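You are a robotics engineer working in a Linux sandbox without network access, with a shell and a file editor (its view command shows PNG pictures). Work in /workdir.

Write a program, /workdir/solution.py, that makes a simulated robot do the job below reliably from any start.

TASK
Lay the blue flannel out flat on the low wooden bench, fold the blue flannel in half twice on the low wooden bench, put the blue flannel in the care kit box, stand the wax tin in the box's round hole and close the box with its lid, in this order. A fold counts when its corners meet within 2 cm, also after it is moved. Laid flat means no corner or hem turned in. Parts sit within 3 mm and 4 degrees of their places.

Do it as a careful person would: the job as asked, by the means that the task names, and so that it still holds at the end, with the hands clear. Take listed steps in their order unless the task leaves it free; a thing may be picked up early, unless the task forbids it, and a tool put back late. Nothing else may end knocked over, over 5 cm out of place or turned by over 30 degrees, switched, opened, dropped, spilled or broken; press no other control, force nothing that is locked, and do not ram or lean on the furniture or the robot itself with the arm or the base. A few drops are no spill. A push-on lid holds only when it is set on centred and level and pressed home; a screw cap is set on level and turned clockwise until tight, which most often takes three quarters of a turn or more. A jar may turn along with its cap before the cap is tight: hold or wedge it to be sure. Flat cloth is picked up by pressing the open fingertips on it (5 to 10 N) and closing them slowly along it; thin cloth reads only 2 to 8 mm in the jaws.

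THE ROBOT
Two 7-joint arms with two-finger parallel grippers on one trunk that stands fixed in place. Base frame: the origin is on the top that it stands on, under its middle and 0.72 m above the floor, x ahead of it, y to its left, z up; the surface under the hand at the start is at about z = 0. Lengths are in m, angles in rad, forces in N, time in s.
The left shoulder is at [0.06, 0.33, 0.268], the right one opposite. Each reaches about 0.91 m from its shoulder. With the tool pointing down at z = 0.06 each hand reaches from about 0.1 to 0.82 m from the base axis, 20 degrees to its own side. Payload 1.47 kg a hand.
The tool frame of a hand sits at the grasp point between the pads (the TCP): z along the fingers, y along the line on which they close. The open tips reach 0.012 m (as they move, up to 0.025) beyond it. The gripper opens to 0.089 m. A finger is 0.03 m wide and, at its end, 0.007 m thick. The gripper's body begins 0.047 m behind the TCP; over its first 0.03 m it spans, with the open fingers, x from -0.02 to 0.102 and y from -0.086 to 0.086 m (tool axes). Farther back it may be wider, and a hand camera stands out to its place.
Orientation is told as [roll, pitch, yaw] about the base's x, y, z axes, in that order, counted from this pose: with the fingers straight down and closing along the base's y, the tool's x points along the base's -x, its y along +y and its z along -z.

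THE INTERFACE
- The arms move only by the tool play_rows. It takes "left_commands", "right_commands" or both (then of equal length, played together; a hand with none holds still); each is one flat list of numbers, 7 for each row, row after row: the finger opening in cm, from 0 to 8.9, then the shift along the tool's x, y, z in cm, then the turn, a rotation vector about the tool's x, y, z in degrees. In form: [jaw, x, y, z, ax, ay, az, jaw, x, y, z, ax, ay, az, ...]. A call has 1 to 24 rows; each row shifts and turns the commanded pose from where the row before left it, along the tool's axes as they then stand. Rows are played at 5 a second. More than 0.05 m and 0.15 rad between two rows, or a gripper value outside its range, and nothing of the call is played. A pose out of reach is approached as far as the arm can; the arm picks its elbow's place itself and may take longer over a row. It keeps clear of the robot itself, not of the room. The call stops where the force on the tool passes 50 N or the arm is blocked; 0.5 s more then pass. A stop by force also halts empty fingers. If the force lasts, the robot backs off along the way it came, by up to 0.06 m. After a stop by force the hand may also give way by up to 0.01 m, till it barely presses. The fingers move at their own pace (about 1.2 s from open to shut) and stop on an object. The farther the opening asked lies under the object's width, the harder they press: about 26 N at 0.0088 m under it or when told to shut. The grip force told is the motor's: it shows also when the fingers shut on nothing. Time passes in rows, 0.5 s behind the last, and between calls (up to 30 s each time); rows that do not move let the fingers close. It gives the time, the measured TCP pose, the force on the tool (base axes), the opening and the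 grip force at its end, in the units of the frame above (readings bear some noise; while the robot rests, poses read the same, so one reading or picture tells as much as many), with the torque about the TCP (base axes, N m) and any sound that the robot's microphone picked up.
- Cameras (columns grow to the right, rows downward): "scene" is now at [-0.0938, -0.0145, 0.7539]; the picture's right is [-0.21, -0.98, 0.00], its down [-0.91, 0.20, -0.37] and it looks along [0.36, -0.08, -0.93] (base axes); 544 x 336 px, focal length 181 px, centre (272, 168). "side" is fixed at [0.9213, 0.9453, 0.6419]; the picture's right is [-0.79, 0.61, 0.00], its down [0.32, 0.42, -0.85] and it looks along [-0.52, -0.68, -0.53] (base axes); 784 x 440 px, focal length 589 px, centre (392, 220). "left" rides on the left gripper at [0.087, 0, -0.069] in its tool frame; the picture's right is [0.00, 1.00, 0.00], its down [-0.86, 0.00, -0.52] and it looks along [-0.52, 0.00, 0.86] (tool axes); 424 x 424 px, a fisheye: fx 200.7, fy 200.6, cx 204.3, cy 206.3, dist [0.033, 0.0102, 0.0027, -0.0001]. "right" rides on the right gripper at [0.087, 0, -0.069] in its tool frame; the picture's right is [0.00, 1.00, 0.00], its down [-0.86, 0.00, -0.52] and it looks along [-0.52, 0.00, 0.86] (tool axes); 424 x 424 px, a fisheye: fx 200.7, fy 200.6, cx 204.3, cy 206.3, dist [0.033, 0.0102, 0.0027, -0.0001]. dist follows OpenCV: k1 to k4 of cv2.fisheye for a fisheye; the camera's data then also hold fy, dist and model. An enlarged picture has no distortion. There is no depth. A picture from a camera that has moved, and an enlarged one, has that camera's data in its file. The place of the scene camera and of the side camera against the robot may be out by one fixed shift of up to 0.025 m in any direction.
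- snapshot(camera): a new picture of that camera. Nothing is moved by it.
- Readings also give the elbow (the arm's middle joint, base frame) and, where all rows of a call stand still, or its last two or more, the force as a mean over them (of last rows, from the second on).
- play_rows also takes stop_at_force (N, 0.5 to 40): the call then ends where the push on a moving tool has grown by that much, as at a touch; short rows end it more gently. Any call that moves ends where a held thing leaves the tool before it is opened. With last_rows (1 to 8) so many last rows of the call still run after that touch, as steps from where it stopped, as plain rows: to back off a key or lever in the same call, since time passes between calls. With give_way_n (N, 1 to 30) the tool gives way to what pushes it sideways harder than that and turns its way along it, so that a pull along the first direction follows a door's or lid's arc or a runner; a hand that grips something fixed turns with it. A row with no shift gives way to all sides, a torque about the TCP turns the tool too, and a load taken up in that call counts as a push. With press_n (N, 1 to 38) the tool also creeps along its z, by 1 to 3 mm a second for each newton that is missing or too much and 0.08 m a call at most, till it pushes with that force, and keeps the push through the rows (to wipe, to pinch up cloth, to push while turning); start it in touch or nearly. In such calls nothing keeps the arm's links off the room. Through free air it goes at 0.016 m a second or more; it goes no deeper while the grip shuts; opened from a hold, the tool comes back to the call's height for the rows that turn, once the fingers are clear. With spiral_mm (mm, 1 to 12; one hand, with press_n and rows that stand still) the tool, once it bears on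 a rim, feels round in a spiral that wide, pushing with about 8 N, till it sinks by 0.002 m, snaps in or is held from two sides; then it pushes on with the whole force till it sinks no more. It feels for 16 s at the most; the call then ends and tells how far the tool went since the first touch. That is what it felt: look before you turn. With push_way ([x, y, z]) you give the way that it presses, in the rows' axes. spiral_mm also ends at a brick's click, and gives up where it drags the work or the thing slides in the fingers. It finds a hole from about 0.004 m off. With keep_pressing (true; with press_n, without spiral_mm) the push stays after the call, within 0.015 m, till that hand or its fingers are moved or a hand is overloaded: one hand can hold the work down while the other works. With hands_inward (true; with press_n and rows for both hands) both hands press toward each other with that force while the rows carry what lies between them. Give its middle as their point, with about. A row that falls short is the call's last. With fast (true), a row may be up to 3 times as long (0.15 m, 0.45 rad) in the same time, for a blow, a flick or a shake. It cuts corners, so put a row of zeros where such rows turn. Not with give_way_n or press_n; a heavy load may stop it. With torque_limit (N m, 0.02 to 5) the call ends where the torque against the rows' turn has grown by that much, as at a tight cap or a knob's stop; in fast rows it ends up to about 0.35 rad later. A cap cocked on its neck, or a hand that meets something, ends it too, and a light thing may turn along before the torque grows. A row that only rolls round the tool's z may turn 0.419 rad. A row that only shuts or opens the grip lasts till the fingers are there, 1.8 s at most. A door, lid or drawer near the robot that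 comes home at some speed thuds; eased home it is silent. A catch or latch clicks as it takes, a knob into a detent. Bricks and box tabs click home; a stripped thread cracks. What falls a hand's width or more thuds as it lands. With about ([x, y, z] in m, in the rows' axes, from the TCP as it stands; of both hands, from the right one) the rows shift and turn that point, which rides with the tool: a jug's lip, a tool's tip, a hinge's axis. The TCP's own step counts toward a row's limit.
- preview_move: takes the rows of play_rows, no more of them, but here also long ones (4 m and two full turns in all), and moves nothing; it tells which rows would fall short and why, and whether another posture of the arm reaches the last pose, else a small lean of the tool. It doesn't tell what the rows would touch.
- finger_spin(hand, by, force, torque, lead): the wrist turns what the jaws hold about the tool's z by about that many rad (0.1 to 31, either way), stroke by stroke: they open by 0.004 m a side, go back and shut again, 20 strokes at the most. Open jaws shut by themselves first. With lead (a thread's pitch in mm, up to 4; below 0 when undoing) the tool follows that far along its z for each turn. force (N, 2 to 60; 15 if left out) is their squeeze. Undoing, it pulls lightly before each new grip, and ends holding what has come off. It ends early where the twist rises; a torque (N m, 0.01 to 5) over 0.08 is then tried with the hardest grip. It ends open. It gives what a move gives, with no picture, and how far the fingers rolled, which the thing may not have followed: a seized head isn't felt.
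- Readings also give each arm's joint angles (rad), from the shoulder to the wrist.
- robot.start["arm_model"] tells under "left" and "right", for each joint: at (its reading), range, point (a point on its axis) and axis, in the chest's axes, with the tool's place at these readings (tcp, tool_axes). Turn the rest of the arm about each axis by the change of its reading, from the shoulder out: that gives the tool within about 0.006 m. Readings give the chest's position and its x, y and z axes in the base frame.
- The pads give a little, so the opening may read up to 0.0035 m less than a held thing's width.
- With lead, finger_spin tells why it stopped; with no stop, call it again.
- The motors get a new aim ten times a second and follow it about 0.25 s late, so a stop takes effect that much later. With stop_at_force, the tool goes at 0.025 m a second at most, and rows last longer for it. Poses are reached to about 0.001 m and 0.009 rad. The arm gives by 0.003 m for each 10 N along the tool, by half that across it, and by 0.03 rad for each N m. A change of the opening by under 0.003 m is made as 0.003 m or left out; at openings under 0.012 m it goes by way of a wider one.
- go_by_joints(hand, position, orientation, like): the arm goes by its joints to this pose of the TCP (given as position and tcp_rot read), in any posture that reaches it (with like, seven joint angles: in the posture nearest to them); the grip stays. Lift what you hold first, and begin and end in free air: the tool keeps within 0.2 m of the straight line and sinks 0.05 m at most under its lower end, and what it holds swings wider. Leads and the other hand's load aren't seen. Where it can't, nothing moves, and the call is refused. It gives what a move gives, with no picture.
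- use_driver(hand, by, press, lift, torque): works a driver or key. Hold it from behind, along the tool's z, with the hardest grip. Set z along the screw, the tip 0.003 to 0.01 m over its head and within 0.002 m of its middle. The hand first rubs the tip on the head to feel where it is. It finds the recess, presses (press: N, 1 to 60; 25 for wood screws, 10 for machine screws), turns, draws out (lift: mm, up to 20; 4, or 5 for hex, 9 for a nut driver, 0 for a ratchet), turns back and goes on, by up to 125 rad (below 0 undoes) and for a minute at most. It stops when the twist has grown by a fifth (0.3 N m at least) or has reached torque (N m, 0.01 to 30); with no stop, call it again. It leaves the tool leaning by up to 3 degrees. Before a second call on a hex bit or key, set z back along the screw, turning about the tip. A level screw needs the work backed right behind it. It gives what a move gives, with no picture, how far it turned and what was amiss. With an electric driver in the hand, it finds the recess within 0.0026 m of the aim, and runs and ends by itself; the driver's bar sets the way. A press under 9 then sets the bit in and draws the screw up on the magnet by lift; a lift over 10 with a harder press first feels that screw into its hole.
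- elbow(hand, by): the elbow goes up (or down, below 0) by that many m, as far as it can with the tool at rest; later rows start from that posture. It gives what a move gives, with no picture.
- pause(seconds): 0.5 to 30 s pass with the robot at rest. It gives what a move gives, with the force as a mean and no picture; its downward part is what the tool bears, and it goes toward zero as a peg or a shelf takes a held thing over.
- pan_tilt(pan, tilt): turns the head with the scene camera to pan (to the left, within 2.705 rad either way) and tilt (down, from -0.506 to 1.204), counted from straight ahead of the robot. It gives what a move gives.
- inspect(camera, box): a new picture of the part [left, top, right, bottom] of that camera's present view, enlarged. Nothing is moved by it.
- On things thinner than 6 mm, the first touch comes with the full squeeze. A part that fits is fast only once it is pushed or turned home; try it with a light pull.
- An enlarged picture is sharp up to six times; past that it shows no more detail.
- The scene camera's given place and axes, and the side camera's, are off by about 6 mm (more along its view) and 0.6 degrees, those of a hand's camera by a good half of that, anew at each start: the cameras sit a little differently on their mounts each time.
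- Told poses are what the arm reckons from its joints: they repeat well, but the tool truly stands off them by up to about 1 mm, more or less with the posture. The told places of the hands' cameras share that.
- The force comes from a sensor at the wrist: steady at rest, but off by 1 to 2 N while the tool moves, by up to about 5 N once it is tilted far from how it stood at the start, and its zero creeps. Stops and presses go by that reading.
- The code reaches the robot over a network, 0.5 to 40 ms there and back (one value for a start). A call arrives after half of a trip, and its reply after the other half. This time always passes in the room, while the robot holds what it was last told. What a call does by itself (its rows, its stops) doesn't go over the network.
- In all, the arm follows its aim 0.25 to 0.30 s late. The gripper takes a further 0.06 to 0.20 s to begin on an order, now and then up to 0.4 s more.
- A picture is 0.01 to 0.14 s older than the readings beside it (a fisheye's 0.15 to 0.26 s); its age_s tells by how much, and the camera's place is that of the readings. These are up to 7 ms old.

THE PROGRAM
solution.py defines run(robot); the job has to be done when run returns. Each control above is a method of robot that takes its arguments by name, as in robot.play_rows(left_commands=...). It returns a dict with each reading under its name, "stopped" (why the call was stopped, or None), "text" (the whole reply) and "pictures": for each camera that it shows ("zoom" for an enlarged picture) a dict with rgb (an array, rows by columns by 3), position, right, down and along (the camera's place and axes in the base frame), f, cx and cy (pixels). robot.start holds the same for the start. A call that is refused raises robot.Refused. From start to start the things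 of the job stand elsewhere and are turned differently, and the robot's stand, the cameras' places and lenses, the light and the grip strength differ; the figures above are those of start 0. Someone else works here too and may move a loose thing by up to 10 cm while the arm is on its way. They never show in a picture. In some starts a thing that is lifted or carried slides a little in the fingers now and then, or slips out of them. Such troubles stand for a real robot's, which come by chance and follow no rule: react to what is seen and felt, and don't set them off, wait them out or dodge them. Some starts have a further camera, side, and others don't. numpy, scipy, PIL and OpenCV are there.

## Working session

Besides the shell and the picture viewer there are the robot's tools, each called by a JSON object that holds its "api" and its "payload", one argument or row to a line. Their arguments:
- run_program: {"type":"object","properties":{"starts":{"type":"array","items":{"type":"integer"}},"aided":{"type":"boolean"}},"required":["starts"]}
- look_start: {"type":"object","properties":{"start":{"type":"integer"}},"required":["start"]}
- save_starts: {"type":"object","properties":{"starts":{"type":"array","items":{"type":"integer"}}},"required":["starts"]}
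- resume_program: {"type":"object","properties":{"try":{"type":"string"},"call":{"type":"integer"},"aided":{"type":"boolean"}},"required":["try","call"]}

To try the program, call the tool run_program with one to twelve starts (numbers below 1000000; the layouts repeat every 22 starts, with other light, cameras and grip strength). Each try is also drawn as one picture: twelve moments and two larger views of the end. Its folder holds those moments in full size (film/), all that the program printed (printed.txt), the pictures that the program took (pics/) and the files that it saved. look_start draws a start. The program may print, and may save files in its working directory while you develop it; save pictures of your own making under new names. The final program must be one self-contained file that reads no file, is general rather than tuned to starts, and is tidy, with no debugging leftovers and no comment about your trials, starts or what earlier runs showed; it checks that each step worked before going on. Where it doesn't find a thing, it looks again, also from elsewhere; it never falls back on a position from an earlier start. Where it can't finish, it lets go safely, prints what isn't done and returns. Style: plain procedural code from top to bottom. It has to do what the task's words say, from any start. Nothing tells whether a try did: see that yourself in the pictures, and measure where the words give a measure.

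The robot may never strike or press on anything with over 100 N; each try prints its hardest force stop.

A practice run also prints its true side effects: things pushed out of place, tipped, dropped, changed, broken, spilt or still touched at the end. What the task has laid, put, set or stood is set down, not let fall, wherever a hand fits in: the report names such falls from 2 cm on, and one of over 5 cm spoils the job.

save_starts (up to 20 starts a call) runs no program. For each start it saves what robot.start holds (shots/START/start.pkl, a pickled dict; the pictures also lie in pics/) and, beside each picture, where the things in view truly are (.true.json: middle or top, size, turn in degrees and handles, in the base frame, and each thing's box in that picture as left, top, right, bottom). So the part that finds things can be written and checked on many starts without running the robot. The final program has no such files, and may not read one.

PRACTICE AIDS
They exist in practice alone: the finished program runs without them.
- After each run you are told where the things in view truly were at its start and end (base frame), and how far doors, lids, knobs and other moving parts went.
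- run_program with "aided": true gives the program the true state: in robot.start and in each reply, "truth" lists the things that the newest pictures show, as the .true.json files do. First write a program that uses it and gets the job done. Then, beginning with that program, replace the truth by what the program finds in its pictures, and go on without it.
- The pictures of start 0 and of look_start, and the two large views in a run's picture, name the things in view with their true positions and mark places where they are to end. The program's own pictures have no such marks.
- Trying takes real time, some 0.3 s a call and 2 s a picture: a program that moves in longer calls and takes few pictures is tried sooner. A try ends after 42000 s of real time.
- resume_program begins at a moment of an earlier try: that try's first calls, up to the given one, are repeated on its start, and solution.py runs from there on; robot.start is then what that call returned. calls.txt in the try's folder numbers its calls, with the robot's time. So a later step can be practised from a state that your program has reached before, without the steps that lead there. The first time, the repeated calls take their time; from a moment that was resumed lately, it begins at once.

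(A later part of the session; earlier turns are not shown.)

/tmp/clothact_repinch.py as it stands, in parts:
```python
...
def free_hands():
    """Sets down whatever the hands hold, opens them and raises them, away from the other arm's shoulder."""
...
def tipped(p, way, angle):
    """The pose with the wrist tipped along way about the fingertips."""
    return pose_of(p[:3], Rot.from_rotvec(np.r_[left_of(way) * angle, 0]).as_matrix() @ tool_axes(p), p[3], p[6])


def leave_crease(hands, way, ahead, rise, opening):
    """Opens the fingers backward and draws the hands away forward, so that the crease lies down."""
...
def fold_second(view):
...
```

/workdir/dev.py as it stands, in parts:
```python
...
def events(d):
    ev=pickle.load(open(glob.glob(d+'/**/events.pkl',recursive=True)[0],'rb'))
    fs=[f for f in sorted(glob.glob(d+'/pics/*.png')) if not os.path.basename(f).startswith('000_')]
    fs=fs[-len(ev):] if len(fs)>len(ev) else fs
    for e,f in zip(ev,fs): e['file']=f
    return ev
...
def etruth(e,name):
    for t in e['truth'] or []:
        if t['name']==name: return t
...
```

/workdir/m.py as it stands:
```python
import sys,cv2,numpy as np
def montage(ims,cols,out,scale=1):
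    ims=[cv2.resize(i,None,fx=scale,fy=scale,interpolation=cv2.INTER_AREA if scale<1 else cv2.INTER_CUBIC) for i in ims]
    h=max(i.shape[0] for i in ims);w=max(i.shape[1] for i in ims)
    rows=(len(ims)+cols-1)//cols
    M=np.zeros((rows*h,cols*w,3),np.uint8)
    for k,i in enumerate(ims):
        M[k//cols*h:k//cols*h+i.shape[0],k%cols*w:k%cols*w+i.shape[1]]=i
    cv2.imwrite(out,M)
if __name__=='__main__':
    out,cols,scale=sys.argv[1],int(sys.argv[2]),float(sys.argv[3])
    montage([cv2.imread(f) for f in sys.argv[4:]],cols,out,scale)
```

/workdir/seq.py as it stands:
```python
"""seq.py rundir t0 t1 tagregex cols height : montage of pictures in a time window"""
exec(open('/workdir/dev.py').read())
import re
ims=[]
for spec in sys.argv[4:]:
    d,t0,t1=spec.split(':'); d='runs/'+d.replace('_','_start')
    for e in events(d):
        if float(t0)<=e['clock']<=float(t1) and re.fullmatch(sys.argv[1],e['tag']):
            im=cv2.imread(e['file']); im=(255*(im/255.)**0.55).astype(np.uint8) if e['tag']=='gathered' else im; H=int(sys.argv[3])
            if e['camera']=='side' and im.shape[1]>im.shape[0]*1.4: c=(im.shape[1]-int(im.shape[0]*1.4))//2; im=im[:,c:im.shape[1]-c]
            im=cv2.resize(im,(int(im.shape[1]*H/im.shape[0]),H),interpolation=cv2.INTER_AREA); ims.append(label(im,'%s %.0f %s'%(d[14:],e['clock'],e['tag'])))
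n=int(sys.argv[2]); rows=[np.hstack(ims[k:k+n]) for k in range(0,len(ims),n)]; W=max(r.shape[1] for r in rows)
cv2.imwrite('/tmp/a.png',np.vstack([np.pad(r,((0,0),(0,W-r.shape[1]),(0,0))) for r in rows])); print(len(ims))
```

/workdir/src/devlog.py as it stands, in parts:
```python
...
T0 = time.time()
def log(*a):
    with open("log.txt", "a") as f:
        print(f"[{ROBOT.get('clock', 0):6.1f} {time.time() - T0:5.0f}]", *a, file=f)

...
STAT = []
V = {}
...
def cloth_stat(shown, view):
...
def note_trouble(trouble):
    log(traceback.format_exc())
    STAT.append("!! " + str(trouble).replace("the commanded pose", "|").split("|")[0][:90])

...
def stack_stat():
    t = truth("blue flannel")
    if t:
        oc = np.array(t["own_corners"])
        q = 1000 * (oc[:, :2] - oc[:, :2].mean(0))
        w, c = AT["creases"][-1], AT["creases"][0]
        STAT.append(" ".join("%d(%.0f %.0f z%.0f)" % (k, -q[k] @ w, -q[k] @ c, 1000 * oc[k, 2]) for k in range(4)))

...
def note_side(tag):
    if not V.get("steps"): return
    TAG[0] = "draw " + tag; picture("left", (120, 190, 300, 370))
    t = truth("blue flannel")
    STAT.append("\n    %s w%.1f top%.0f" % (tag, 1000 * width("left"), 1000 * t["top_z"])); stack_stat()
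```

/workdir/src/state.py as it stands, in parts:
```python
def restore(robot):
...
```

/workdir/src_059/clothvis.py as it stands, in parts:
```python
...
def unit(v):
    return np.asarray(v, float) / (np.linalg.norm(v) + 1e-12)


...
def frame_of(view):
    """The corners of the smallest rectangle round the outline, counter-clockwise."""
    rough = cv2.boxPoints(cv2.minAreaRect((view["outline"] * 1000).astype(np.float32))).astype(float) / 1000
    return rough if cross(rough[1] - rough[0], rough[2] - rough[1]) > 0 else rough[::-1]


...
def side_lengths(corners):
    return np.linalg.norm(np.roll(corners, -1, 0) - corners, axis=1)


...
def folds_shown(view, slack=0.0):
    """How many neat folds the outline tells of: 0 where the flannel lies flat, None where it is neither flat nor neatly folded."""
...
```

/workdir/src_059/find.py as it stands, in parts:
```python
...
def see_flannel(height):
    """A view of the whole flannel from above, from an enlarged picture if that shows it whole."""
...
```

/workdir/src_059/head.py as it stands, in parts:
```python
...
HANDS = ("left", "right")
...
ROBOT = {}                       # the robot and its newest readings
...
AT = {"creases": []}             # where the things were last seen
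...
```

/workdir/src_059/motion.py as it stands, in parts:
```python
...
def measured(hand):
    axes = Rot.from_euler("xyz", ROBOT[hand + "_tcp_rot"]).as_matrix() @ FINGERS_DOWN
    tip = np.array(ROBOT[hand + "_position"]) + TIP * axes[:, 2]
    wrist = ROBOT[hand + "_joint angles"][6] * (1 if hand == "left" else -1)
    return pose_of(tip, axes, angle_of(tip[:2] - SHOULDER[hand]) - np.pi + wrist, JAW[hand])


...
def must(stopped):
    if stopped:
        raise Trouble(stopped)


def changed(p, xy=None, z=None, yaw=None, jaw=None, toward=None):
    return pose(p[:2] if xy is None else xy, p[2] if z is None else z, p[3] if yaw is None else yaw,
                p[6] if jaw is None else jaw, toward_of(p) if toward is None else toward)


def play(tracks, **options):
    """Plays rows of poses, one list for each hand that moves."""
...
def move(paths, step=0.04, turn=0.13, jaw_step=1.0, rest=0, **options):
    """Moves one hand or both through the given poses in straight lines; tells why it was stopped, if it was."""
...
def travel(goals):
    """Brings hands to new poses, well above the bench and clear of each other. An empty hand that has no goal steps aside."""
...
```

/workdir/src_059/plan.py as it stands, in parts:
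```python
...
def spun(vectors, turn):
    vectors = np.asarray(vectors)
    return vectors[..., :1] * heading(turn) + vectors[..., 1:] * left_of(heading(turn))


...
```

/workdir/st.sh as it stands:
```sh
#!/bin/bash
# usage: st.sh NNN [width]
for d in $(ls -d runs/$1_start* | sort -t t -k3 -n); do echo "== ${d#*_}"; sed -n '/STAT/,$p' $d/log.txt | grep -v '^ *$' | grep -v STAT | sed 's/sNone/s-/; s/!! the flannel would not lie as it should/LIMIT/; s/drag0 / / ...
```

```bash
cd /workdir && cat f2err.py; for r in 049 050 051 052 054 055 057 058; do for d in runs/${r}_*; do n=$(ls -d runs/${r}_* | wc -l); [ $n = 1 ] && { echo "== $d"; cut -c1-220 $d/printed.txt | head -12; }; break; done; done
```

```text
# signed corner places after second folds: f2err.py NNN...
exec(open('/workdir/dev.py').read())
import re,ast
for r in sys.argv[1:]:
 for d in sorted(glob.glob(f'runs/{r}_start*'),key=lambda d:int(d.split('start')[1])):
    prev=None; way=None; V=''
    for l in open(d+'/log.txt'):
        if "'bias2'" in l: V=re.search(r"'bias2': [\d.]+",l)[0]
        m=re.search(r'landing \[.*\] way (-?\d+)',l)
        if m: way=heading(np.radians(float(m[1])))
        if 'shape' in l: shape=l.split('shape')[1].strip()
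        m=re.search(r'(seen \w+|fold landed|box landed|scoop lifted) true (\[\[.*\]\])',l)
        if not m: continue
        oc=np.array(ast.literal_eval(m[2]))
        if np.linalg.norm(oc[:,None]-oc[None],axis=-1).max()<.07 and way is not None:
            q=oc[:,:2]-oc[:,:2].mean(0)
            w=way if oc[:,0].mean()<.55 else heading(np.pi/4)
            print(d[5:],V[9:],l[1:7],m[1][:11].ljust(11),' '.join('%d:(%3.0f %3.0f z%2.0f)'%(k,-1000*q[k]@w,1000*q[k]@left_of(w),1000*oc[k,2]) for k in range(4)),'max %.0f'%(1000*np.linalg.norm(oc[:,None]-oc[None],axis=-1).max()), shape[-32:] if 'seen' in m[1] else '')
== runs/049_start1
6847 6871
== runs/050_start2
6928 6951
== runs/051_start13
way13 turn-22 tip0.55 r4.0 gap56 gap52 gap49 gap46 l5.6 sym127,-120,-121,122 l3.6/r3.6 
 267s s2 a0.28 [26] o0.27 z21: 0(5 2 z3) 1(2 -3 z2) 2(-11 11 z2) 3(4 -10 z6) real 1932
== runs/052_start13
way13 turn-22 tip0.55 r4.0 gap51 gap48 gap46 sym133,-133,-134,128 l4.4/r4.0 
 272s s2 a0.27 [12] o0.27 z17: 0(5 3 z3) 1(3 -4 z1) 2(-6 0 z1) 3(-2 1 z7) real 755
== runs/054_start13
hem l way13 turn-22 tip0.55 l4.4/r3.6 sym132,-131,-133,128 l4.4/r3.2 
    top [135 133 133 126] 
    landed [131 126 117 126] 
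 252s s2 a0.27 [14] o0.27 z17: 0(6 3 z3) 1(1 -5 z2) 2(-8 1 z1) 3(1 1 z8) real 500
== runs/055_start13
hem l way13 turn-22 tip0.55 l4.4/r3.2 sym131,-133,-134,127 l4.4/r3.2 
    top [134 131 132 123] 
    landed [136 131 122 131] 
    landed [136 131 123 132] z29 F0.9 
    before [137 132 124 133] z25 F0.4 
    down [134 132 124 127] z24 F0.5 
    stroked [134 132 124 128] z24 F0.4 
    ironed [134 132 124 128] z24 F0.2 
 255s s2 a0.28 [11] o0.26 z24: 0(5 2 z4) 1(3 -3 z2) 2(-6 -1 z1) 3(-1 1 z8) l6.4 l3.6 l3.6 
 277s s2 a0.25 [9] o0.26 z23: 0(3 1 z10) 1(1 -2 z8) 2(1 1 z6) 3(-4 -0 z13) real 688
== runs/057_start13
hem l way13 turn-22 tip0.55 l4.4/r3.6 sym133,-131,-132,128 l4.4/r3.6 
    top [134 131 133 126] 
    z128 [20 12  8 25] z147 F0.4 
    z119 [49 47 35 50] z138 F0.3 
    z112 [61 59 50 58] z131 F0.0 
    z75 [100  97  79  96] z94 F0.5 
    z24 [130 127 112 126] z41 F0.4 
    landed [134 132 119 128] z29 F1.3 
    ironed [135 133 120 129] z22 F0.1 
 252s sNone a0.27 [16] o0.26 z22: 0(6 4 z2) 1(3 -7 z1) 2(-9 3 z1) 3(-0 -1 z8) l5.2 l3.6 l3.6 
 271s s2 a0.25 [11] o0.26 z29: 0(3 3 z8) 1(2 -5 z8) 2(2 1 z7) 3(-6 1 z12) real 659
== runs/058_start13
hem l way13 turn-22 tip0.55 l4.4/r3.6 sym133,-131,-133,129 l4.4/r3.6 
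    top [133 131 132 123] 
    landed [136 133 118 131] z29 F1.1 
    pressed [137 133 118 131] z25 F2.7 
    rubbed [124 121 106 117] z24 F6.5 
    left [125 122 107 119] z22 F-0.3 
 257s s2 a0.27 [17] o0.26 z22: 0(6 2 z2) 1(4 -3 z1) 2(-11 2 z1) 3(1 -1 z8) l3.6 l3.2 l3.2 
 280s s2 a0.26 [8] o0.26 z23: 0(3 1 z9) 1(1 -4 z8) 2(1 3 z7) 3(-4 -0 z12) real 773
```

```bash
cd /workdir && grep -h "V.update" -A3 runs/056_start44/solution.py | cut -c1-400; grep -n "def take_double" -A28 runs/056_start44/solution.py | cut -c1-190; for b in 056 053; do ./st.sh $b 260 | grep -E -A1 "hem [lr]| s1 " | grep -v "^--" | cut -c1-230; done
```

```text
    V.update({"limit": 290, "more": 55, "go on": 0, "tries": 10, "thick": 0.0015, "tease": 0.07, "lead": 12, "draw": 0.007, "along": 0.021,
              "in": 0.010, "roll": 0.15, "low": 0.0125, "tip": 0.55, "spy": 1, "drag": (0, 0, 0.006)[k % 3]})
    V.update({})
    log(k, V); STAT.append("\n variant %d" % (k % 3))
    failed = False
    for part in (survey, pack_flannel, lambda: persist(place_tin, "tin"), lambda: failed or persist(place_lid, "lid")):
1852:def take_double(grips, hem_hand):
1853-    """Gathers both layers. At the hems the lower one would stay behind, so the hand is rolled outward there till the edges
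1854-    of its fingertips bear on the very edge of both."""
1855-    crease_hand, inward = other(hem_hand), heading(grips[hem_hand][3])
1856-    for least in (0.0033, 0.0033, 0.0026):
1857-        level = levelled({**grips, hem_hand: changed(grips[hem_hand], xy=grips[hem_hand][:2] - V["drag"] * inward, z=0.008, toward=(0, 0))})
1858-        start, holding = (changed(level[hand], z=measured(hand)[2]) for hand in (hem_hand, crease_hand))
1859-        slid = changed(start, xy=grips[hem_hand][:2])
1860-        if V["drag"]:
1861-            play({hem_hand: [start] * 2 + list(np.linspace(start, slid, 6)), crease_hand: [holding] * 8}, press_n=3)
1862-        rolled = changed(tipped(slid, -inward, V["roll"]), z=slid[2] + 0.015 * V["roll"] - 0.001)
1863-        play({hem_hand: list(np.linspace(slid, rolled, 4)), crease_hand: [holding] * 4}, press_n=3)
1864-        rolled, holding = changed(rolled, z=measured(hem_hand)[2] + 0.001), changed(holding, z=measured(crease_hand)[2] + 0.001)
1865-        squeeze({hem_hand: shutting(rolled), crease_hand: shutting(holding)}, 8)
1866-        note_gather(grips, hem_hand)
1867-        if least < width(hem_hand) < 0.009 and 0.0018 < width(crease_hand) < 0.009:
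1868-            return
1869-        let_go(HANDS, 0.045, 7)
1870-    raise Trouble("the fingers got a poor bite")
1871-
1872-
1873-def fold_first(view):
1874-    """What a side lacks in length is curled up at the hem that the hands held, so its true middle lies toward that hem."""
1875-    corners, held = corners_of(view), AT.get("hem", np.zeros(2))
1876-    sides = (np.roll(corners, -1, 0) - corners) / side_lengths(corners)[:, None]
1877-    curled = np.clip(SIDE + 0.0015 - side_lengths(corners), 0, 0.01) * (sides @ held)
1878-    mids = (corners + np.roll(corners, -1, 0) + curled[:, None] * sides) / 2 - 0.001 * held
1879-    k = max(range(4), key=lambda k: pair_room(mids[k], mids[k - 2]))
1880-    along, grips = unit(mids[k] - mids[k - 2]), {}
 214s s1 a0.51 [2 4] o0.51 z12: hem l way7 turn-22 tip0.55 l3.2/r4.8 sym129,-132,-130,127 l3.2/r3.6 sym128,-131,-129,126 l2.4/r4.4 sym124,-128,-127,123 !! the fingers got a poor bite 
 313s s- a0.49 [4 4] o0.49 z20: askew0.0/0.0 peel119/240 skim l2.4/r4.0 skim r3.2 span260 LIMIT
 216s s1 a0.52 [2 5] o0.51 z11: hem l way-8 turn-45 tip0.55 l4.2/r4.6 sym131,-132,-131,129 l4.2/r4.6 
    top [135 133 130 123] 
 220s s1 a0.52 [1 5] o0.51 z10: hem l way13 turn-22 tip0.55 l4.8/r3.1 sym132,-132,-134,128 l4.8/r3.1 
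    top [134 127 126 126] 
 230s s1 a0.52 [2 4] o0.51 z10: hem l way8 turn-30 tip0.55 l3.2/r3.6 sym129,-137,-129,128 l2.9/r3.6 sym122,-142,-135,122 l2.3/r4.4 sym134,-148,-132,132 !! the fingers got a poor bite 
 326s s- a0.50 [ 3 15] o0.50 z17: askew0.0/0.0 peel128/248 skim l2.9/r2.9 span268 LIMIT
 219s s1 a0.51 [4 6] o0.51 z12: hem l way3 turn-38 tip0.55 l4.4/r3.6 sym133,-132,-130,127 l4.4/r3.6 
    top [136 133 132 125] 
 204s s1 a0.53 [2 6] o0.51 z11: hem l way-9 turn-45 tip0.55 l4.4/r5.2 sym133,-131,-133,129 l4.4/r4.0 
    top [135 133 133 126] 
 229s s1 a0.52 [2 6] o0.51 z13: hem l way-6 turn-38 tip0.55 l4.8/r3.7 sym130,-132,-130,130 l4.8/r3.3 
    top [135 133 132 128] 
 214s s1 a0.52 [2 4] o0.51 z10: hem l way9 turn-30 tip0.55 l4.4/r3.9 sym129,-134,-133,130 l4.4/r3.9 
    top [134 131 131 128] 
 211s s1 a0.52 [2 6] o0.51 z9: hem l way5 turn-30 tip0.55 l3.2/r3.2 sym128,-132,-133,126 l2.4/r3.6 sym130,-129,-128,128 l3.6/r4.8 sym131,-131,-130,129 l3.6/r4.3 
    top [137 135 129 122] 
 172s s1 a0.52 [4 8] o0.51 z13: hem l way8 turn-30 tip0.55 l2.5/r3.6 sym128,-133,-131,129 l4.8/r3.1 sym132,-133,-131,132 l4.8/r3.1 
    top [134 132 128 129] 
 186s s1 a0.52 [1 4] o0.51 z11: hem l way8 turn-30 tip0.55 r4.3 l4.9 sym129,-117,-119,122 l4.1/r4.1 
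 236s s2 a0.28 [27] o0.27 z26: 0(9 1 z1) 1(8 -9 z1) 2(-14 6 z1) 3(-3 2 z7) dress5  F-0.5 
 203s s1 a0.53 [1 3] o0.52 z7: hem l way11 turn-22 tip0.55 r4.4 l2.4 sym145,-142,-133,134 l4.4 sym132,-130,-119,121 l4.4/r4.4 
 262s s- a0.29 [31] o0.28 z31: 0(13 -2 z2) 1(10 -10 z1) 2(-16 6 z5) 3(-6 6 z7) askew0.0/1.1 peel-175/95 skim l2.4/r3.6 span103 LIMIT refused
 231s s1 a0.52 [ 6 12] o0.51 z13: hem l way8 turn-30 tip0.55 r2.8 l2.8 sym137,-147,-134,129 l4.0 sym119,-133,-118,110 l4.0/r2.8 
 285s s- a0.27 [40] o0.27 z24: 0(3 3 z1) 1(18 -11 z5) 2(-16 8 z2) 3(-5 0 z14) askew0.0/1.1 peel-176/92 skim l2.4/r3.2 span88 LIMIT
 209s s1 a0.52 [1 6] o0.51 z11: hem l way6 turn-30 tip0.55 r4.0 l4.4 sym135,-131,-131,133 l4.4/r4.0 
 260s s2 a0.28 [17] o0.27 z22: 0(5 1 z2) 1(4 -7 z1) 2(-8 5 z1) 3(-1 1 z7) dress5  F0.0 
 272s s1 a0.52 [2 2] o0.51 z12: hem l way2 turn-30 tip0.55 r3.2 l2.9 sym145,-145,-131,132 l3.5 sym131,-131,-119,117 l3.5/r3.2 
 326s s- a0.28 [34] o0.27 z29: 0(12 -1 z2) 1(12 -7 z1) 2(-17 8 z7) 3(-6 -0 z8) askew0.0/1.1 peel175/94 skim l3.2/r6.4 skim r2.9 span90 LIMIT
 215s s1 a0.52 [2 4] o0.51 z10: hem l way10 turn-22 tip0.55 r4.4 l2.7 sym143,-140,-134,134 l4.4 sym131,-124,-115,120 l4.4/r4.4 
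 275s s- a0.28 [33] o0.28 z30: 0(14 -4 z2) 1(10 -10 z1) 2(-18 7 z2) 3(-5 6 z6) askew0.0/1.1 peel-176/94 skim l2.7/r3.6 span90 LIMIT
 239s s1 a0.53 [4 7] o0.51 z12: hem l way10 turn-22 tip0.55 r2.8 l3.8 sym135,-129,-119,132 l3.8/r2.8 
 288s s- a0.28 [27] o0.27 z25: 0(8 -2 z2) 1(5 -6 z1) 2(-16 9 z5) 3(3 -1 z7) askew0.0/1.1 peel-174/105 skim l2.8/r6.3 skim r0.0 skim r1.8 skim r3.5 !! stopped in row 7 (right hand): the held thing left the tool;  LIMIT
 215s s1 a0.52 [2 4] o0.51 z10: hem l way12 turn-22 tip0.55 r3.6 l5.6 sym134,-133,-132,130 l5.2/r3.2 
 258s s2 a0.27 [16] o0.27 z16: 0(4 4 z2) 1(5 -7 z1) 2(-10 -1 z1) 3(0 4 z6) dress5  F0.2 
 205s s1 a0.52 [2 4] o0.51 z10: hem l way3 turn-38 tip0.55 r3.6 l4.0 sym134,-131,-117,132 l4.0/r3.2 
 247s s- a0.28 [45] o0.27 z25: 0(11 1 z1) 1(11 -12 z1) 2(-29 10 z4) 3(6 0 z4) askew0.0/1.1 peel180/101 skim l2.3/r4.0 span97 LIMIT
 257s s1 a0.52 [2 4] o0.52 z11: hem l way9 turn-15 tip0.55 r4.7 l4.3 sym135,-129,-117,132 l4.0/r4.3 
 308s s- a0.28 [29] o0.28 z22: 0(7 1 z2) 1(6 -9 z1) 2(-15 10 z6) 3(2 -2 z8) askew0.0/1.1 peel-173/107 skim l5.8/r6.5 skim l6.1/r4.0 skim l2.5 span103 !! the right hand fell short LIMIT
```

```bash
cd /workdir && ./st.sh 056 260 | grep -E "variant|hem [lr]| s[2-] a0.2[5-9] \[[0-9]+\]|landed|top \[" | cut -c1-200
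```

```text
 variant 1 @22
 214s s1 a0.51 [2 4] o0.51 z12: hem l way7 turn-22 tip0.55 l3.2/r4.8 sym129,-132,-130,127 l3.2/r3.6 sym128,-131,-129,126 l2.4/r4.4 sym124,-128,-127,123 !! the fingers got a poor bite 
 variant 1 @24
 216s s1 a0.52 [2 5] o0.51 z11: hem l way-8 turn-45 tip0.55 l4.2/r4.6 sym131,-132,-131,129 l4.2/r4.6 
    top [135 133 130 123] 
    landed [135 133 118 127] z27 F0.8 
 266s s- a0.28 [19] o0.27 z28: 0(7 2 z2) 1(5 -8 z1) 2(-9 4 z2) 3(-3 1 z9) askew0.0/1.1 peel170/104 skim l3.0/r0.8 skim r1.5 skim r3.0 span100 LIMIT
 variant 2 @27
 220s s1 a0.52 [1 5] o0.51 z10: hem l way13 turn-22 tip0.55 l4.8/r3.1 sym132,-132,-134,128 l4.8/r3.1 
    top [134 127 126 126] 
    landed [136 126 115 130] z26 F0.1 
 variant 1 @22
 230s s1 a0.52 [2 4] o0.51 z10: hem l way8 turn-30 tip0.55 l3.2/r3.6 sym129,-137,-129,128 l2.9/r3.6 sym122,-142,-135,122 l2.3/r4.4 sym134,-148,-132,132 !! the fingers got a poor bite 
 variant 2 @24
 219s s1 a0.51 [4 6] o0.51 z12: hem l way3 turn-38 tip0.55 l4.4/r3.6 sym133,-132,-130,127 l4.4/r3.6 
    top [136 133 132 125] 
    landed [136 129 125 130] z29 F-1.0 
 270s s2 a0.27 [9] o0.27 z17: 0(5 -2 z3) 1(1 2 z3) 2(-3 1 z1) 3(-3 -1 z8) dress5  F1.5 
 283s s2 a0.27 [8] o0.27 z17: 0(5 -2 z3) 1(1 1 z3) 2(-3 -0 z1) 3(-3 1 z5) l10.8 l10.4 l10.8 
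 308s s2 a0.26 [24] o0.27 z29: 0(9 2 z8) 1(4 5 z7) 2(-4 7 z6) 3(-9 -15 z12) dress5  F0.5 LIMIT
 variant 1 @23
 204s s1 a0.53 [2 6] o0.51 z11: hem l way-9 turn-45 tip0.55 l4.4/r5.2 sym133,-131,-133,129 l4.4/r4.0 
    top [135 133 133 126] 
    landed [134 132 120 129] z26 F-0.8 
 254s s2 a0.28 [17] o0.27 z23: 0(5 3 z1) 1(4 -8 z1) 2(-8 4 z2) 3(-1 2 z7) dress5  F0.1 
 269s s- a0.28 [17] o0.27 z23: 0(6 2 z1) 1(4 -9 z1) 2(-8 3 z2) 3(-2 3 z5) askew0.0/1.1 peel169/104 skim l2.9/r1.2 skim r4.4 span100 LIMIT
 variant 1 @23
 229s s1 a0.52 [2 6] o0.51 z13: hem l way-6 turn-38 tip0.55 l4.8/r3.7 sym130,-132,-130,130 l4.8/r3.3 
    top [135 133 132 128] 
    landed [135 132 118 133] z27 F0.5 
 277s s2 a0.27 [16] o0.27 z18: 0(5 1 z4) 1(4 -7 z2) 2(-8 4 z2) 3(-2 2 z8) dress5  F-0.5 
 291s s2 a0.27 [16] o0.27 z17: 0(5 1 z3) 1(4 -7 z2) 2(-8 3 z2) 3(-1 3 z6) l10.0 l3.7 l3.7 
 319s s2 a0.25 [15] o0.26 z30: 0(6 1 z10) 1(3 -3 z8) 2(-2 4 z9) 3(-8 -1 z13) dress4  F-0.4 LIMIT
 variant 2 @26
 variant 2 @25
 214s s1 a0.52 [2 4] o0.51 z10: hem l way9 turn-30 tip0.55 l4.4/r3.9 sym129,-134,-133,130 l4.4/r3.9 
    top [134 131 131 128] 
    landed [136 131 120 133] z30 F2.0 
 265s s2 a0.27 [16] o0.27 z22: 0(6 1 z3) 1(3 -1 z2) 2(-10 -0 z1) 3(0 0 z8) dress5  F-0.2 
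 278s s2 a0.27 [16] o0.27 z22: 0(6 1 z3) 1(3 -2 z2) 2(-10 -1 z1) 3(0 2 z6) l11.2 l10.9 l10.9 
 305s s- a0.26 [23] o0.27 z37: 0(10 1 z8) 1(7 -0 z6) 2(-6 4 z6) 3(-12 -4 z13) drag out skim l3.9 skim l2.9 LIMIT
 variant 0 @26
 211s s1 a0.52 [2 6] o0.51 z9: hem l way5 turn-30 tip0.55 l3.2/r3.2 sym128,-132,-133,126 l2.4/r3.6 sym130,-129,-128,128 l3.6/r4.8 sym131,-131,-130,129 l3.6/r4.3 
    top [137 135 129 122] 
    landed [136 134 117 127] z30 F-0.2 
 303s s- a0.28 [21] o0.27 z30: 0(10 -1 z2) 1(8 -8 z1) 2(-9 6 z3) 3(-9 4 z6) askew0.0/1.1 peel-177/99 skim l4.1/r3.2 span95 LIMIT
 variant 1 @26
 variant 2 @23
 172s s1 a0.52 [4 8] o0.51 z13: hem l way8 turn-30 tip0.55 l2.5/r3.6 sym128,-133,-131,129 l4.8/r3.1 sym132,-133,-131,132 l4.8/r3.1 
    top [134 132 128 129] 
    landed [135 132 117 133] z33 F0.9 
 243s s2 a0.27 [19] o0.27 z22: 0(7 0 z2) 1(4 -4 z1) 2(-11 3 z1) 3(0 1 z8) dress5  F0.3 
 257s s2 a0.27 [19] o0.27 z22: 0(7 0 z2) 1(4 -4 z1) 2(-11 3 z1) 3(1 1 z7) l4.5 l3.1 l3.1 
 284s s2 a0.26 [14] o0.26 z35: 0(7 -1 z8) 1(5 -4 z7) 2(-6 4 z6) 3(-5 0 z13) dress5  F0.4 LIMIT
```

```bash
cd /workdir && for r in 055_start13 056_start44 057_start13 059_start68; do echo $r; grep -h -A1 'grips = {hem_hand' runs/$r/solution.py | cut -c1-200; done; python3 seq.py 'gathered' 6 250 059_80:200:245 059_71:215:260 059_68:373:416 059_76:290:335 059_86:227:265 059_87:192:239 059_81:301:344 059_72:318:364 059_71:586:631; grep -n "def note_gather" -A12 src/devlog.py
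```

```text
055_start13
    grips = {hem_hand: pose(hem - (V["in"] + V["drag"]) * across, 0.012, angle_of(-across), 0.045, V["roll"] * across),
             other(hem_hand): pose(crease + 0.017 * across, 0.012, angle_of(across), 0.045, -0.25 * across)}
056_start44
    grips = {hem_hand: pose(hem - (V["in"] + V["drag"]) * across, 0.012, angle_of(-across), 0.045, V["roll"] * across),
             other(hem_hand): pose(crease + 0.017 * across, 0.012, angle_of(across), 0.045, -0.25 * across)}
057_start13
    grips = {hem_hand: pose(hem - (V["in"] + V["drag"]) * across, 0.012, angle_of(-across), 0.045, V["roll"] * across),
             other(hem_hand): pose(crease + 0.017 * across, 0.012, angle_of(across), 0.045, -0.25 * across)}
059_start68
    grips = {hem_hand: pose(hem - 0.02 * across, 0.012, angle_of(-across), 0.045, 0.15 * across),
             other(hem_hand): pose(crease + 0.017 * across, 0.012, angle_of(across), 0.045, -0.25 * across)}
9
90:def note_gather(grips, hem_hand=None):
91-    TAG[0] = "gathered"
92-    for hand in HANDS:
93-        show("gathered", hand); log("torque", ROBOT[hand + "_torque"])
94-    picture(hem_hand or "left", (130, 200, 290, 360))
95-    t = truth("blue flannel")
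96-    if t:
97-        a, b = grips["left"][:2], grips["right"][:2]
98-        oc = np.array(t["own_corners"])
99-        STAT.append("sym" + ",".join("%.0f" % (1000 * v) for v in cross(unit(a - b), oc[:, :2] - a)))
100-
101-def note_stack(view, expected):
102-    if expected < 1 or not squarely(view) or view["area"] > 0.6 * SIDE**2 or "creases" not in AT:
```

View /tmp/a.png

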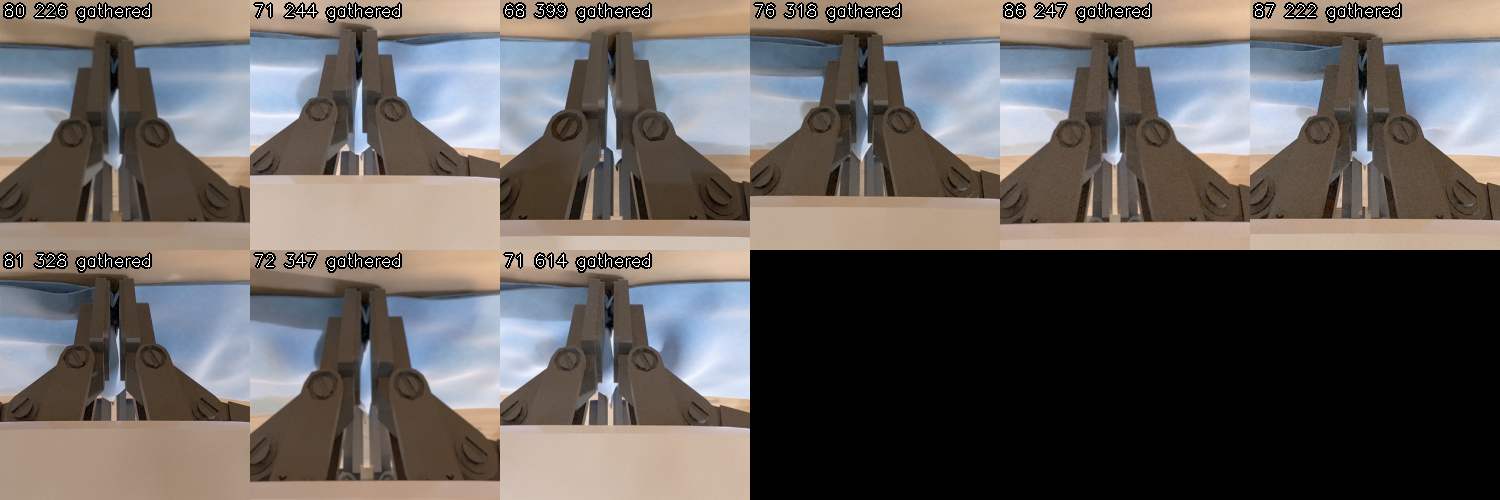

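```bash
cd /workdir && cat > src/l8.py <<'E'

def fold(plan, take, creases):
    paths, way = plan["paths"], plan["way"]
    travel({hand: changed(path[0], z=0.1) for hand, path in paths.items()})
    take({hand: path[0] for hand, path in paths.items()})
    for hand, path in paths.items():
        inward = unit(plan["pivot"] - path[0, :2])
        path[:, :2] += spun(inward * ((measured(hand) - path[0])[:2] @ inward - 0.0005), path[:, 3] - path[0, 3])
        path[3:, :2] -= 0.06 * way
    AT["flannel"], AT["creases"] = plan["middle"], [spun(known, plan["turn"]) for known in creases] + [plan["way"]]
    must(move({hand: path[1:4] for hand, path in paths.items()}, step=0.025, rest=2))
    must(move({hand: path[4:] for hand, path in paths.items()}, step=0.02))
    note_side("landed")
    at = lambda ahead, z, tip: {hand: changed(tipped(path[-1], way, tip - 0.55), xy=path[-1, :2] + ahead * way, z=z) for hand, path in paths.items()}
    must(move(at(0.025, 0.0125, 0.55), step=0.02)); note_side("25")
    must(move(at(0.05, 0.0125, 0.55), step=0.02)); note_side("50")
    must(move(at(0.055, 0.011, -0.1), step=0.02)); note_side("upright")
    a, b = at(0.055, 0.009, -0.1), at(0.075, 0.009, -0.1)
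    play({hand: [a[hand]] * 4 + list(np.linspace(a[hand], b[hand], 6)) for hand in HANDS}, press_n=3); note_side("combed")
    STAT.append("z%.1f F%s" % (1000 * measured("left")[2], ROBOT["left_wrist_force"]))
    must(move(at(0.085, 0.0125, 0.55), step=0.02)); note_side("tipped")
    leave_crease(HANDS, plan["way"], 0.031 + 0.5 * 0.0125, 0.017 - 0.0125, 0.036)


def run(robot):
    restore(robot)
    V.update({"steps": 1, "jam": 0.02, "even": -0.02, "box": 0.015, "far": (0.055,)})
    V.update(XVAR)
    try:
        view = see_flannel(0.33)
        fold_second(view)
        view = see_flannel(0.26); cloth_stat(folds_shown(view), view); stack_stat()
        STAT.append(str(np.round(1000 * side_lengths(frame_of(view))[:2])))
    except (Trouble, Undone) as e:
        note_trouble(e); free_hands()
    log("STAT", *STAT)
    print(*STAT, "real", round(time.time() - T0))
E
python3 build.py l8 && sed -n 1,140p src/motion.py
```

```text
# ---------------------------------------------------------------- moving
# A pose is [x, y, z, yaw, lean x, lean y, opening]: the place of the shut fingertips, the unwrapped turn about the
# vertical, a lean as a level rotation vector, and the finger opening.

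STILL = np.array([0.003, 0.003, 0.003, 0.02, 0.02, 0.02])


def call(name, **arguments):
    try:
        reply = getattr(ROBOT["robot"], name)(**arguments)
    except ROBOT["robot"].Refused as refusal:
        raise Trouble("refused: %s" % refusal)
    ROBOT.update(reply)
    note_call(name)
    return reply


def other(hand):
    return HANDS[hand == "left"]


def heading(angle):
    return np.stack([np.cos(angle), np.sin(angle)], -1)


def angle_of(v):
    return np.arctan2(v[..., 1], v[..., 0])


def wrap(angle, period=2 * np.pi):
    return (angle + period / 2) % period - period / 2


def left_of(v):
    return np.stack([-v[..., 1], v[..., 0]], -1)


def pose(xy, z, yaw, jaw, toward=(0.0, 0.0)):
    """toward: the level direction that the wrist leans to, as long as the lean in rad."""
    xy, toward = np.asarray(xy, float), np.asarray(toward)
    return np.stack(np.broadcast_arrays(xy[..., 0], xy[..., 1], z, yaw, -toward[..., 1], toward[..., 0], jaw), -1)


def toward_of(p):
    return -left_of(p[..., 4:6])


def tool_axes(p):
    return (Rot.from_rotvec([p[4], p[5], 0]) * Rot.from_euler("z", p[3])).as_matrix() @ FINGERS_DOWN


def pose_of(tip, axes, about, jaw):
    """The pose of fingertips with these tool axes, its yaw within half a turn of about."""
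    lean = np.cross([0, 0, 1.0], -axes[:, 2])
    lean = unit(lean) * np.arctan2(np.linalg.norm(lean), -axes[2, 2])
    upright = Rot.from_rotvec(-lean).as_matrix() @ axes @ FINGERS_DOWN
    return np.r_[tip, about + wrap(angle_of(upright[:2, 0]) - about), lean[:2], jaw]


def measured(hand):
    axes = Rot.from_euler("xyz", ROBOT[hand + "_tcp_rot"]).as_matrix() @ FINGERS_DOWN
    tip = np.array(ROBOT[hand + "_position"]) + TIP * axes[:, 2]
    wrist = ROBOT[hand + "_joint angles"][6] * (1 if hand == "left" else -1)
    return pose_of(tip, axes, angle_of(tip[:2] - SHOULDER[hand]) - np.pi + wrist, JAW[hand])


def width(hand):
    return ROBOT[hand + "_grip_width"]


def holds(hand):
    return JAW[hand] == 0 and width(hand) > 0.0008


def must(stopped):
    if stopped:
        raise Trouble(stopped)


def changed(p, xy=None, z=None, yaw=None, jaw=None, toward=None):
    return pose(p[:2] if xy is None else xy, p[2] if z is None else z, p[3] if yaw is None else yaw,
                p[6] if jaw is None else jaw, toward_of(p) if toward is None else toward)


def play(tracks, **options):
    """Plays rows of poses, one list for each hand that moves."""
    rows = {}
    for hand, track in tracks.items():
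        track = [measured(hand)] + list(track)
        axes = [tool_axes(p) for p in track]
        tcp = [p[:3] - TIP * a[:, 2] for p, a in zip(track, axes)]
        rows[hand] = [[np.clip(track[k + 1][6], 0, OPEN) * 100, *(axes[k].T @ (tcp[k + 1] - tcp[k]) * 100),
                       *Rot.from_matrix(axes[k].T @ axes[k + 1]).as_rotvec(degrees=True)] for k in range(len(track) - 1)]
    for first in range(0, len(rows[hand]), 24):
        part = {hand: np.round(r[first:first + 24], 4) for hand, r in rows.items()}
        reply = call("play_rows", **{hand + "_commands": r.ravel().tolist() for hand, r in part.items()}, **options)
        JAW.update({hand: r[-1, 0] / 100 for hand, r in part.items()})
        if reply["stopped"]:
            log("stopped", reply["stopped"])
            return reply["stopped"]
    for hand, track in tracks.items():
        if np.linalg.norm((measured(hand) - track[-1])[:3]) > 0.012 and "press_n" not in options:
            log("fell short", hand, track[-1], reply["text"])
            return "the %s hand fell short" % hand
    return None


def move(paths, step=0.04, turn=0.13, jaw_step=1.0, rest=0, **options):
    """Moves one hand or both through the given poses in straight lines; tells why it was stopped, if it was."""
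    paths = {hand: np.vstack([measured(hand), path]) for hand, path in paths.items()}
    tracks = {hand: [] for hand in paths}
    steps = np.broadcast_to(step, len(next(iter(paths.values()))) - 1)
    for k, length in enumerate(steps):
        count = 1
        for path in paths.values():
            d = path[k + 1] - path[k]
            count = max(count, np.linalg.norm(d[:3]) / length, np.linalg.norm(d[3:6]) / turn, abs(d[6]) / jaw_step)
        count = int(np.ceil(count - 1e-6))
        for hand, path in paths.items():
            tracks[hand] += list(np.linspace(path[k], path[k + 1], count + 1)[1:])
    return play({hand: track + track[-1:] * rest for hand, track in tracks.items()}, **options)


def segment_gap(a, b, c, d):
    """Distance between the segments ab and cd; below zero where they cross."""
    def to_segment(p, s, t):
        along = np.clip(((p - s) * (t - s)).sum(-1) / (((t - s) ** 2).sum(-1) + 1e-12), 0, 1)
        return np.linalg.norm(p - s - along[..., None] * (t - s), axis=-1)
    gap = np.minimum(np.minimum(to_segment(a, c, d), to_segment(b, c, d)), np.minimum(to_segment(c, a, b), to_segment(d, a, b)))
    crossing = (cross(b - a, c - a) * cross(b - a, d - a) < 0) & (cross(d - c, a - c) * cross(d - c, b - c) < 0)
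    return np.where(crossing, -gap, gap)


def reach_room(hand, xy, leaning=0.0):
    """How far inside its working range a hand is at this place: upright, or reaching that much farther by leaning."""
    out, from_other = (np.linalg.norm(xy - SHOULDER[side], axis=-1) for side in (hand, other(hand)))
    return np.min([0.71 + leaning - out, out - 0.25, from_other + leaning / 2 - 0.19, np.linalg.norm(xy, axis=-1) - 0.16], 0)
```

{"api": "resume_program", "payload": {
  "try": "048_start13",
  "call": 145,
  "aided": true
}}

```text
start 13: the program ran to its end; ended at 258 s after 34 calls; force stops 0; side effects: none; picture: runs/063_start13/film.png
truly, at the start (base frame, m): blue flannel middle [0.359, 0.099, 0.017], its own corners [[0.329, 0.005, 0.008], [0.42, 0.082, 0.002], [0.388, 0.195, 0.003], [0.251, 0.062, 0.002]], 28% lying open; low wooden bench top [0.297, 0.17, 0.0], turned 45.0 degrees; care kit box inside top [0.711, 0.23, 0.005], turned 45.0 degrees; red wax tin middle [0.126, -0.011, 0.016], turned 74.0 degrees; maple box lid middle [0.22, -0.223, 0.018], turned 43.0 degrees
truly, at the end (base frame, m): blue flannel middle [0.438, 0.014, 0.004], its own corners [[0.349, 0.067, 0.003], [0.354, 0.062, 0.001], [0.366, 0.071, 0.001], [0.355, 0.066, 0.007]], 26% lying open; low wooden bench top [0.297, 0.17, 0.0], turned 45.0 degrees; care kit box inside top [0.711, 0.23, 0.005], turned 45.0 degrees; red wax tin middle [0.126, -0.011, 0.016], turned 74.0 degrees; maple box lid middle [0.22, -0.223, 0.018], turned 43.0 degrees; care kit box middle [0.686, 0.254, 0.022], turned 45.0 degrees
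hem l way13 turn-22 tip0.55 l4.4/r3.6 sym133,-131,-133,128 
    landed w4.4 top28 0(6 3 z3) 1(2 -4 z2) 2(-8 1 z1) 3(-1 0 z7) 
    25 w4.4 top26 0(5 3 z2) 1(3 -4 z2) 2(-8 1 z1) 3(-0 0 z7) 
    50 w4.4 top27 0(6 3 z2) 1(2 -4 z2) 2(-7 1 z1) 3(-1 1 z7) 
    upright w4.4 top30 0(6 3 z3) 1(2 -4 z2) 2(-8 1 z1) 3(0 1 z7) 
    combed w4.4 top28 0(6 2 z3) 1(3 -4 z1) 2(-10 2 z1) 3(1 0 z7) z9.7 F[-0.2, -0.3, 0.9] 
    tipped w4.0 top26 0(6 3 z3) 1(3 -4 z1) 2(-10 2 z1) 3(1 0 z7) 
 258s s2 a0.27 [18] o0.26 z16: 0(7 2 z3) 1(3 -4 z1) 2(-11 2 z1) 3(1 -0 z7) [153. 158.] real 571
```

```bash
cd /workdir && cat > /tmp/q2.py <<'E'
exec(open('/workdir/dev.py').read())
import sys
for spec in sys.argv[1:]:
    d,t0,t1=spec.split(':'); d='runs/'+d.replace('_','_start')
    for e in events(d):
        if float(t0)<=e['clock']<=float(t1) and e['tag'] in('zoom','gathered'):
            t=etruth(e,'blue flannel'); c=np.array(t['own_corners'])
            print(d[5:],round(e['clock']),e['tag'],np.round(c*1000).astype(int).tolist(),'top',t.get('top_z'))
E
python3 /tmp/q2.py 059_69:265:329 059_84:250:317 059_78:680:727; python3 seq.py 'zoom|gathered' 4 330 059_69:265:329 059_84:250:317 059_78:660:727; grep -h "shape" runs/059_start69/log.txt | sed -n 7,14p | cut -c1-130
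```

```text
059_start69 269 zoom [[510, -156, 1], [717, 47, 1], [521, 265, 1], [312, 58, 3]] top 0.011
059_start69 290 zoom [[511, -150, 1], [724, 47, 1], [524, 259, 1], [312, 57, 2]] top 0.01
059_start69 313 gathered [[495, -137, 1], [714, 57, 1], [539, 250, 1], [323, 51, 2]] top 0.023
059_start69 328 zoom [[377, -29, 1], [599, 159, 2], [610, 172, 1], [402, -38, 13]] top 0.015
059_start84 254 zoom [[450, -171, 9], [652, 28, 1], [453, 232, 1], [243, 28, 1]] top 0.009
059_start84 276 zoom [[462, -171, 9], [678, 26, 1], [478, 233, 1], [265, 35, 1]] top 0.009
059_start84 298 gathered [[447, -160, 9], [666, 37, 1], [494, 226, 1], [275, 27, 1]] top 0.02
059_start84 316 zoom [[346, -78, 10], [593, 82, 3], [604, 89, 1], [367, -90, 14]] top 0.015
059_start78 687 zoom [[358, 392, 9], [166, 172, 8], [387, -24, 1], [575, 198, 13]] top 0.013
059_start78 709 gathered [[375, 382, 9], [180, 161, 8], [375, -13, 1], [565, 208, 13]] top 0.019
059_start78 726 zoom [[477, 248, 14], [233, 86, 10], [232, 83, 4], [471, 228, 1]] top 0.014
12
[ 269.4  1556] shape share 1.010 [0.2895 0.2919 0.296  0.2992] rect 0.297 0.303 gap 0.0070
[ 290.1  1634] shape share 0.990 [0.285  0.2905 0.295  0.2964] rect 0.297 0.307 gap 0.0074
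[ 290.1  1634] shape share 0.990 [0.285  0.2905 0.295  0.2964] rect 0.297 0.307 gap 0.0074
[ 328.0  1882] shape share 0.531 [0.1474 0.1587 0.2966 0.2998] rect 0.162 0.310 gap 0.0025
[ 330.0  1888] shape share 0.527 [0.1461 0.158  0.2949 0.2989] rect 0.162 0.309 gap 0.0029
[ 412.3  2617] shape share 0.845 [0.2525 0.257  0.2797 0.2918] rect 0.260 0.304 gap 0.0041
[ 436.7  2717] shape share 0.986 [0.2791 0.2881 0.2943 0.295 ] rect 0.296 0.302 gap 0.0064
[ 436.7  2717] shape share 0.986 [0.2791 0.2881 0.2943 0.295 ] rect 0.296 0.302 gap 0.0064
```

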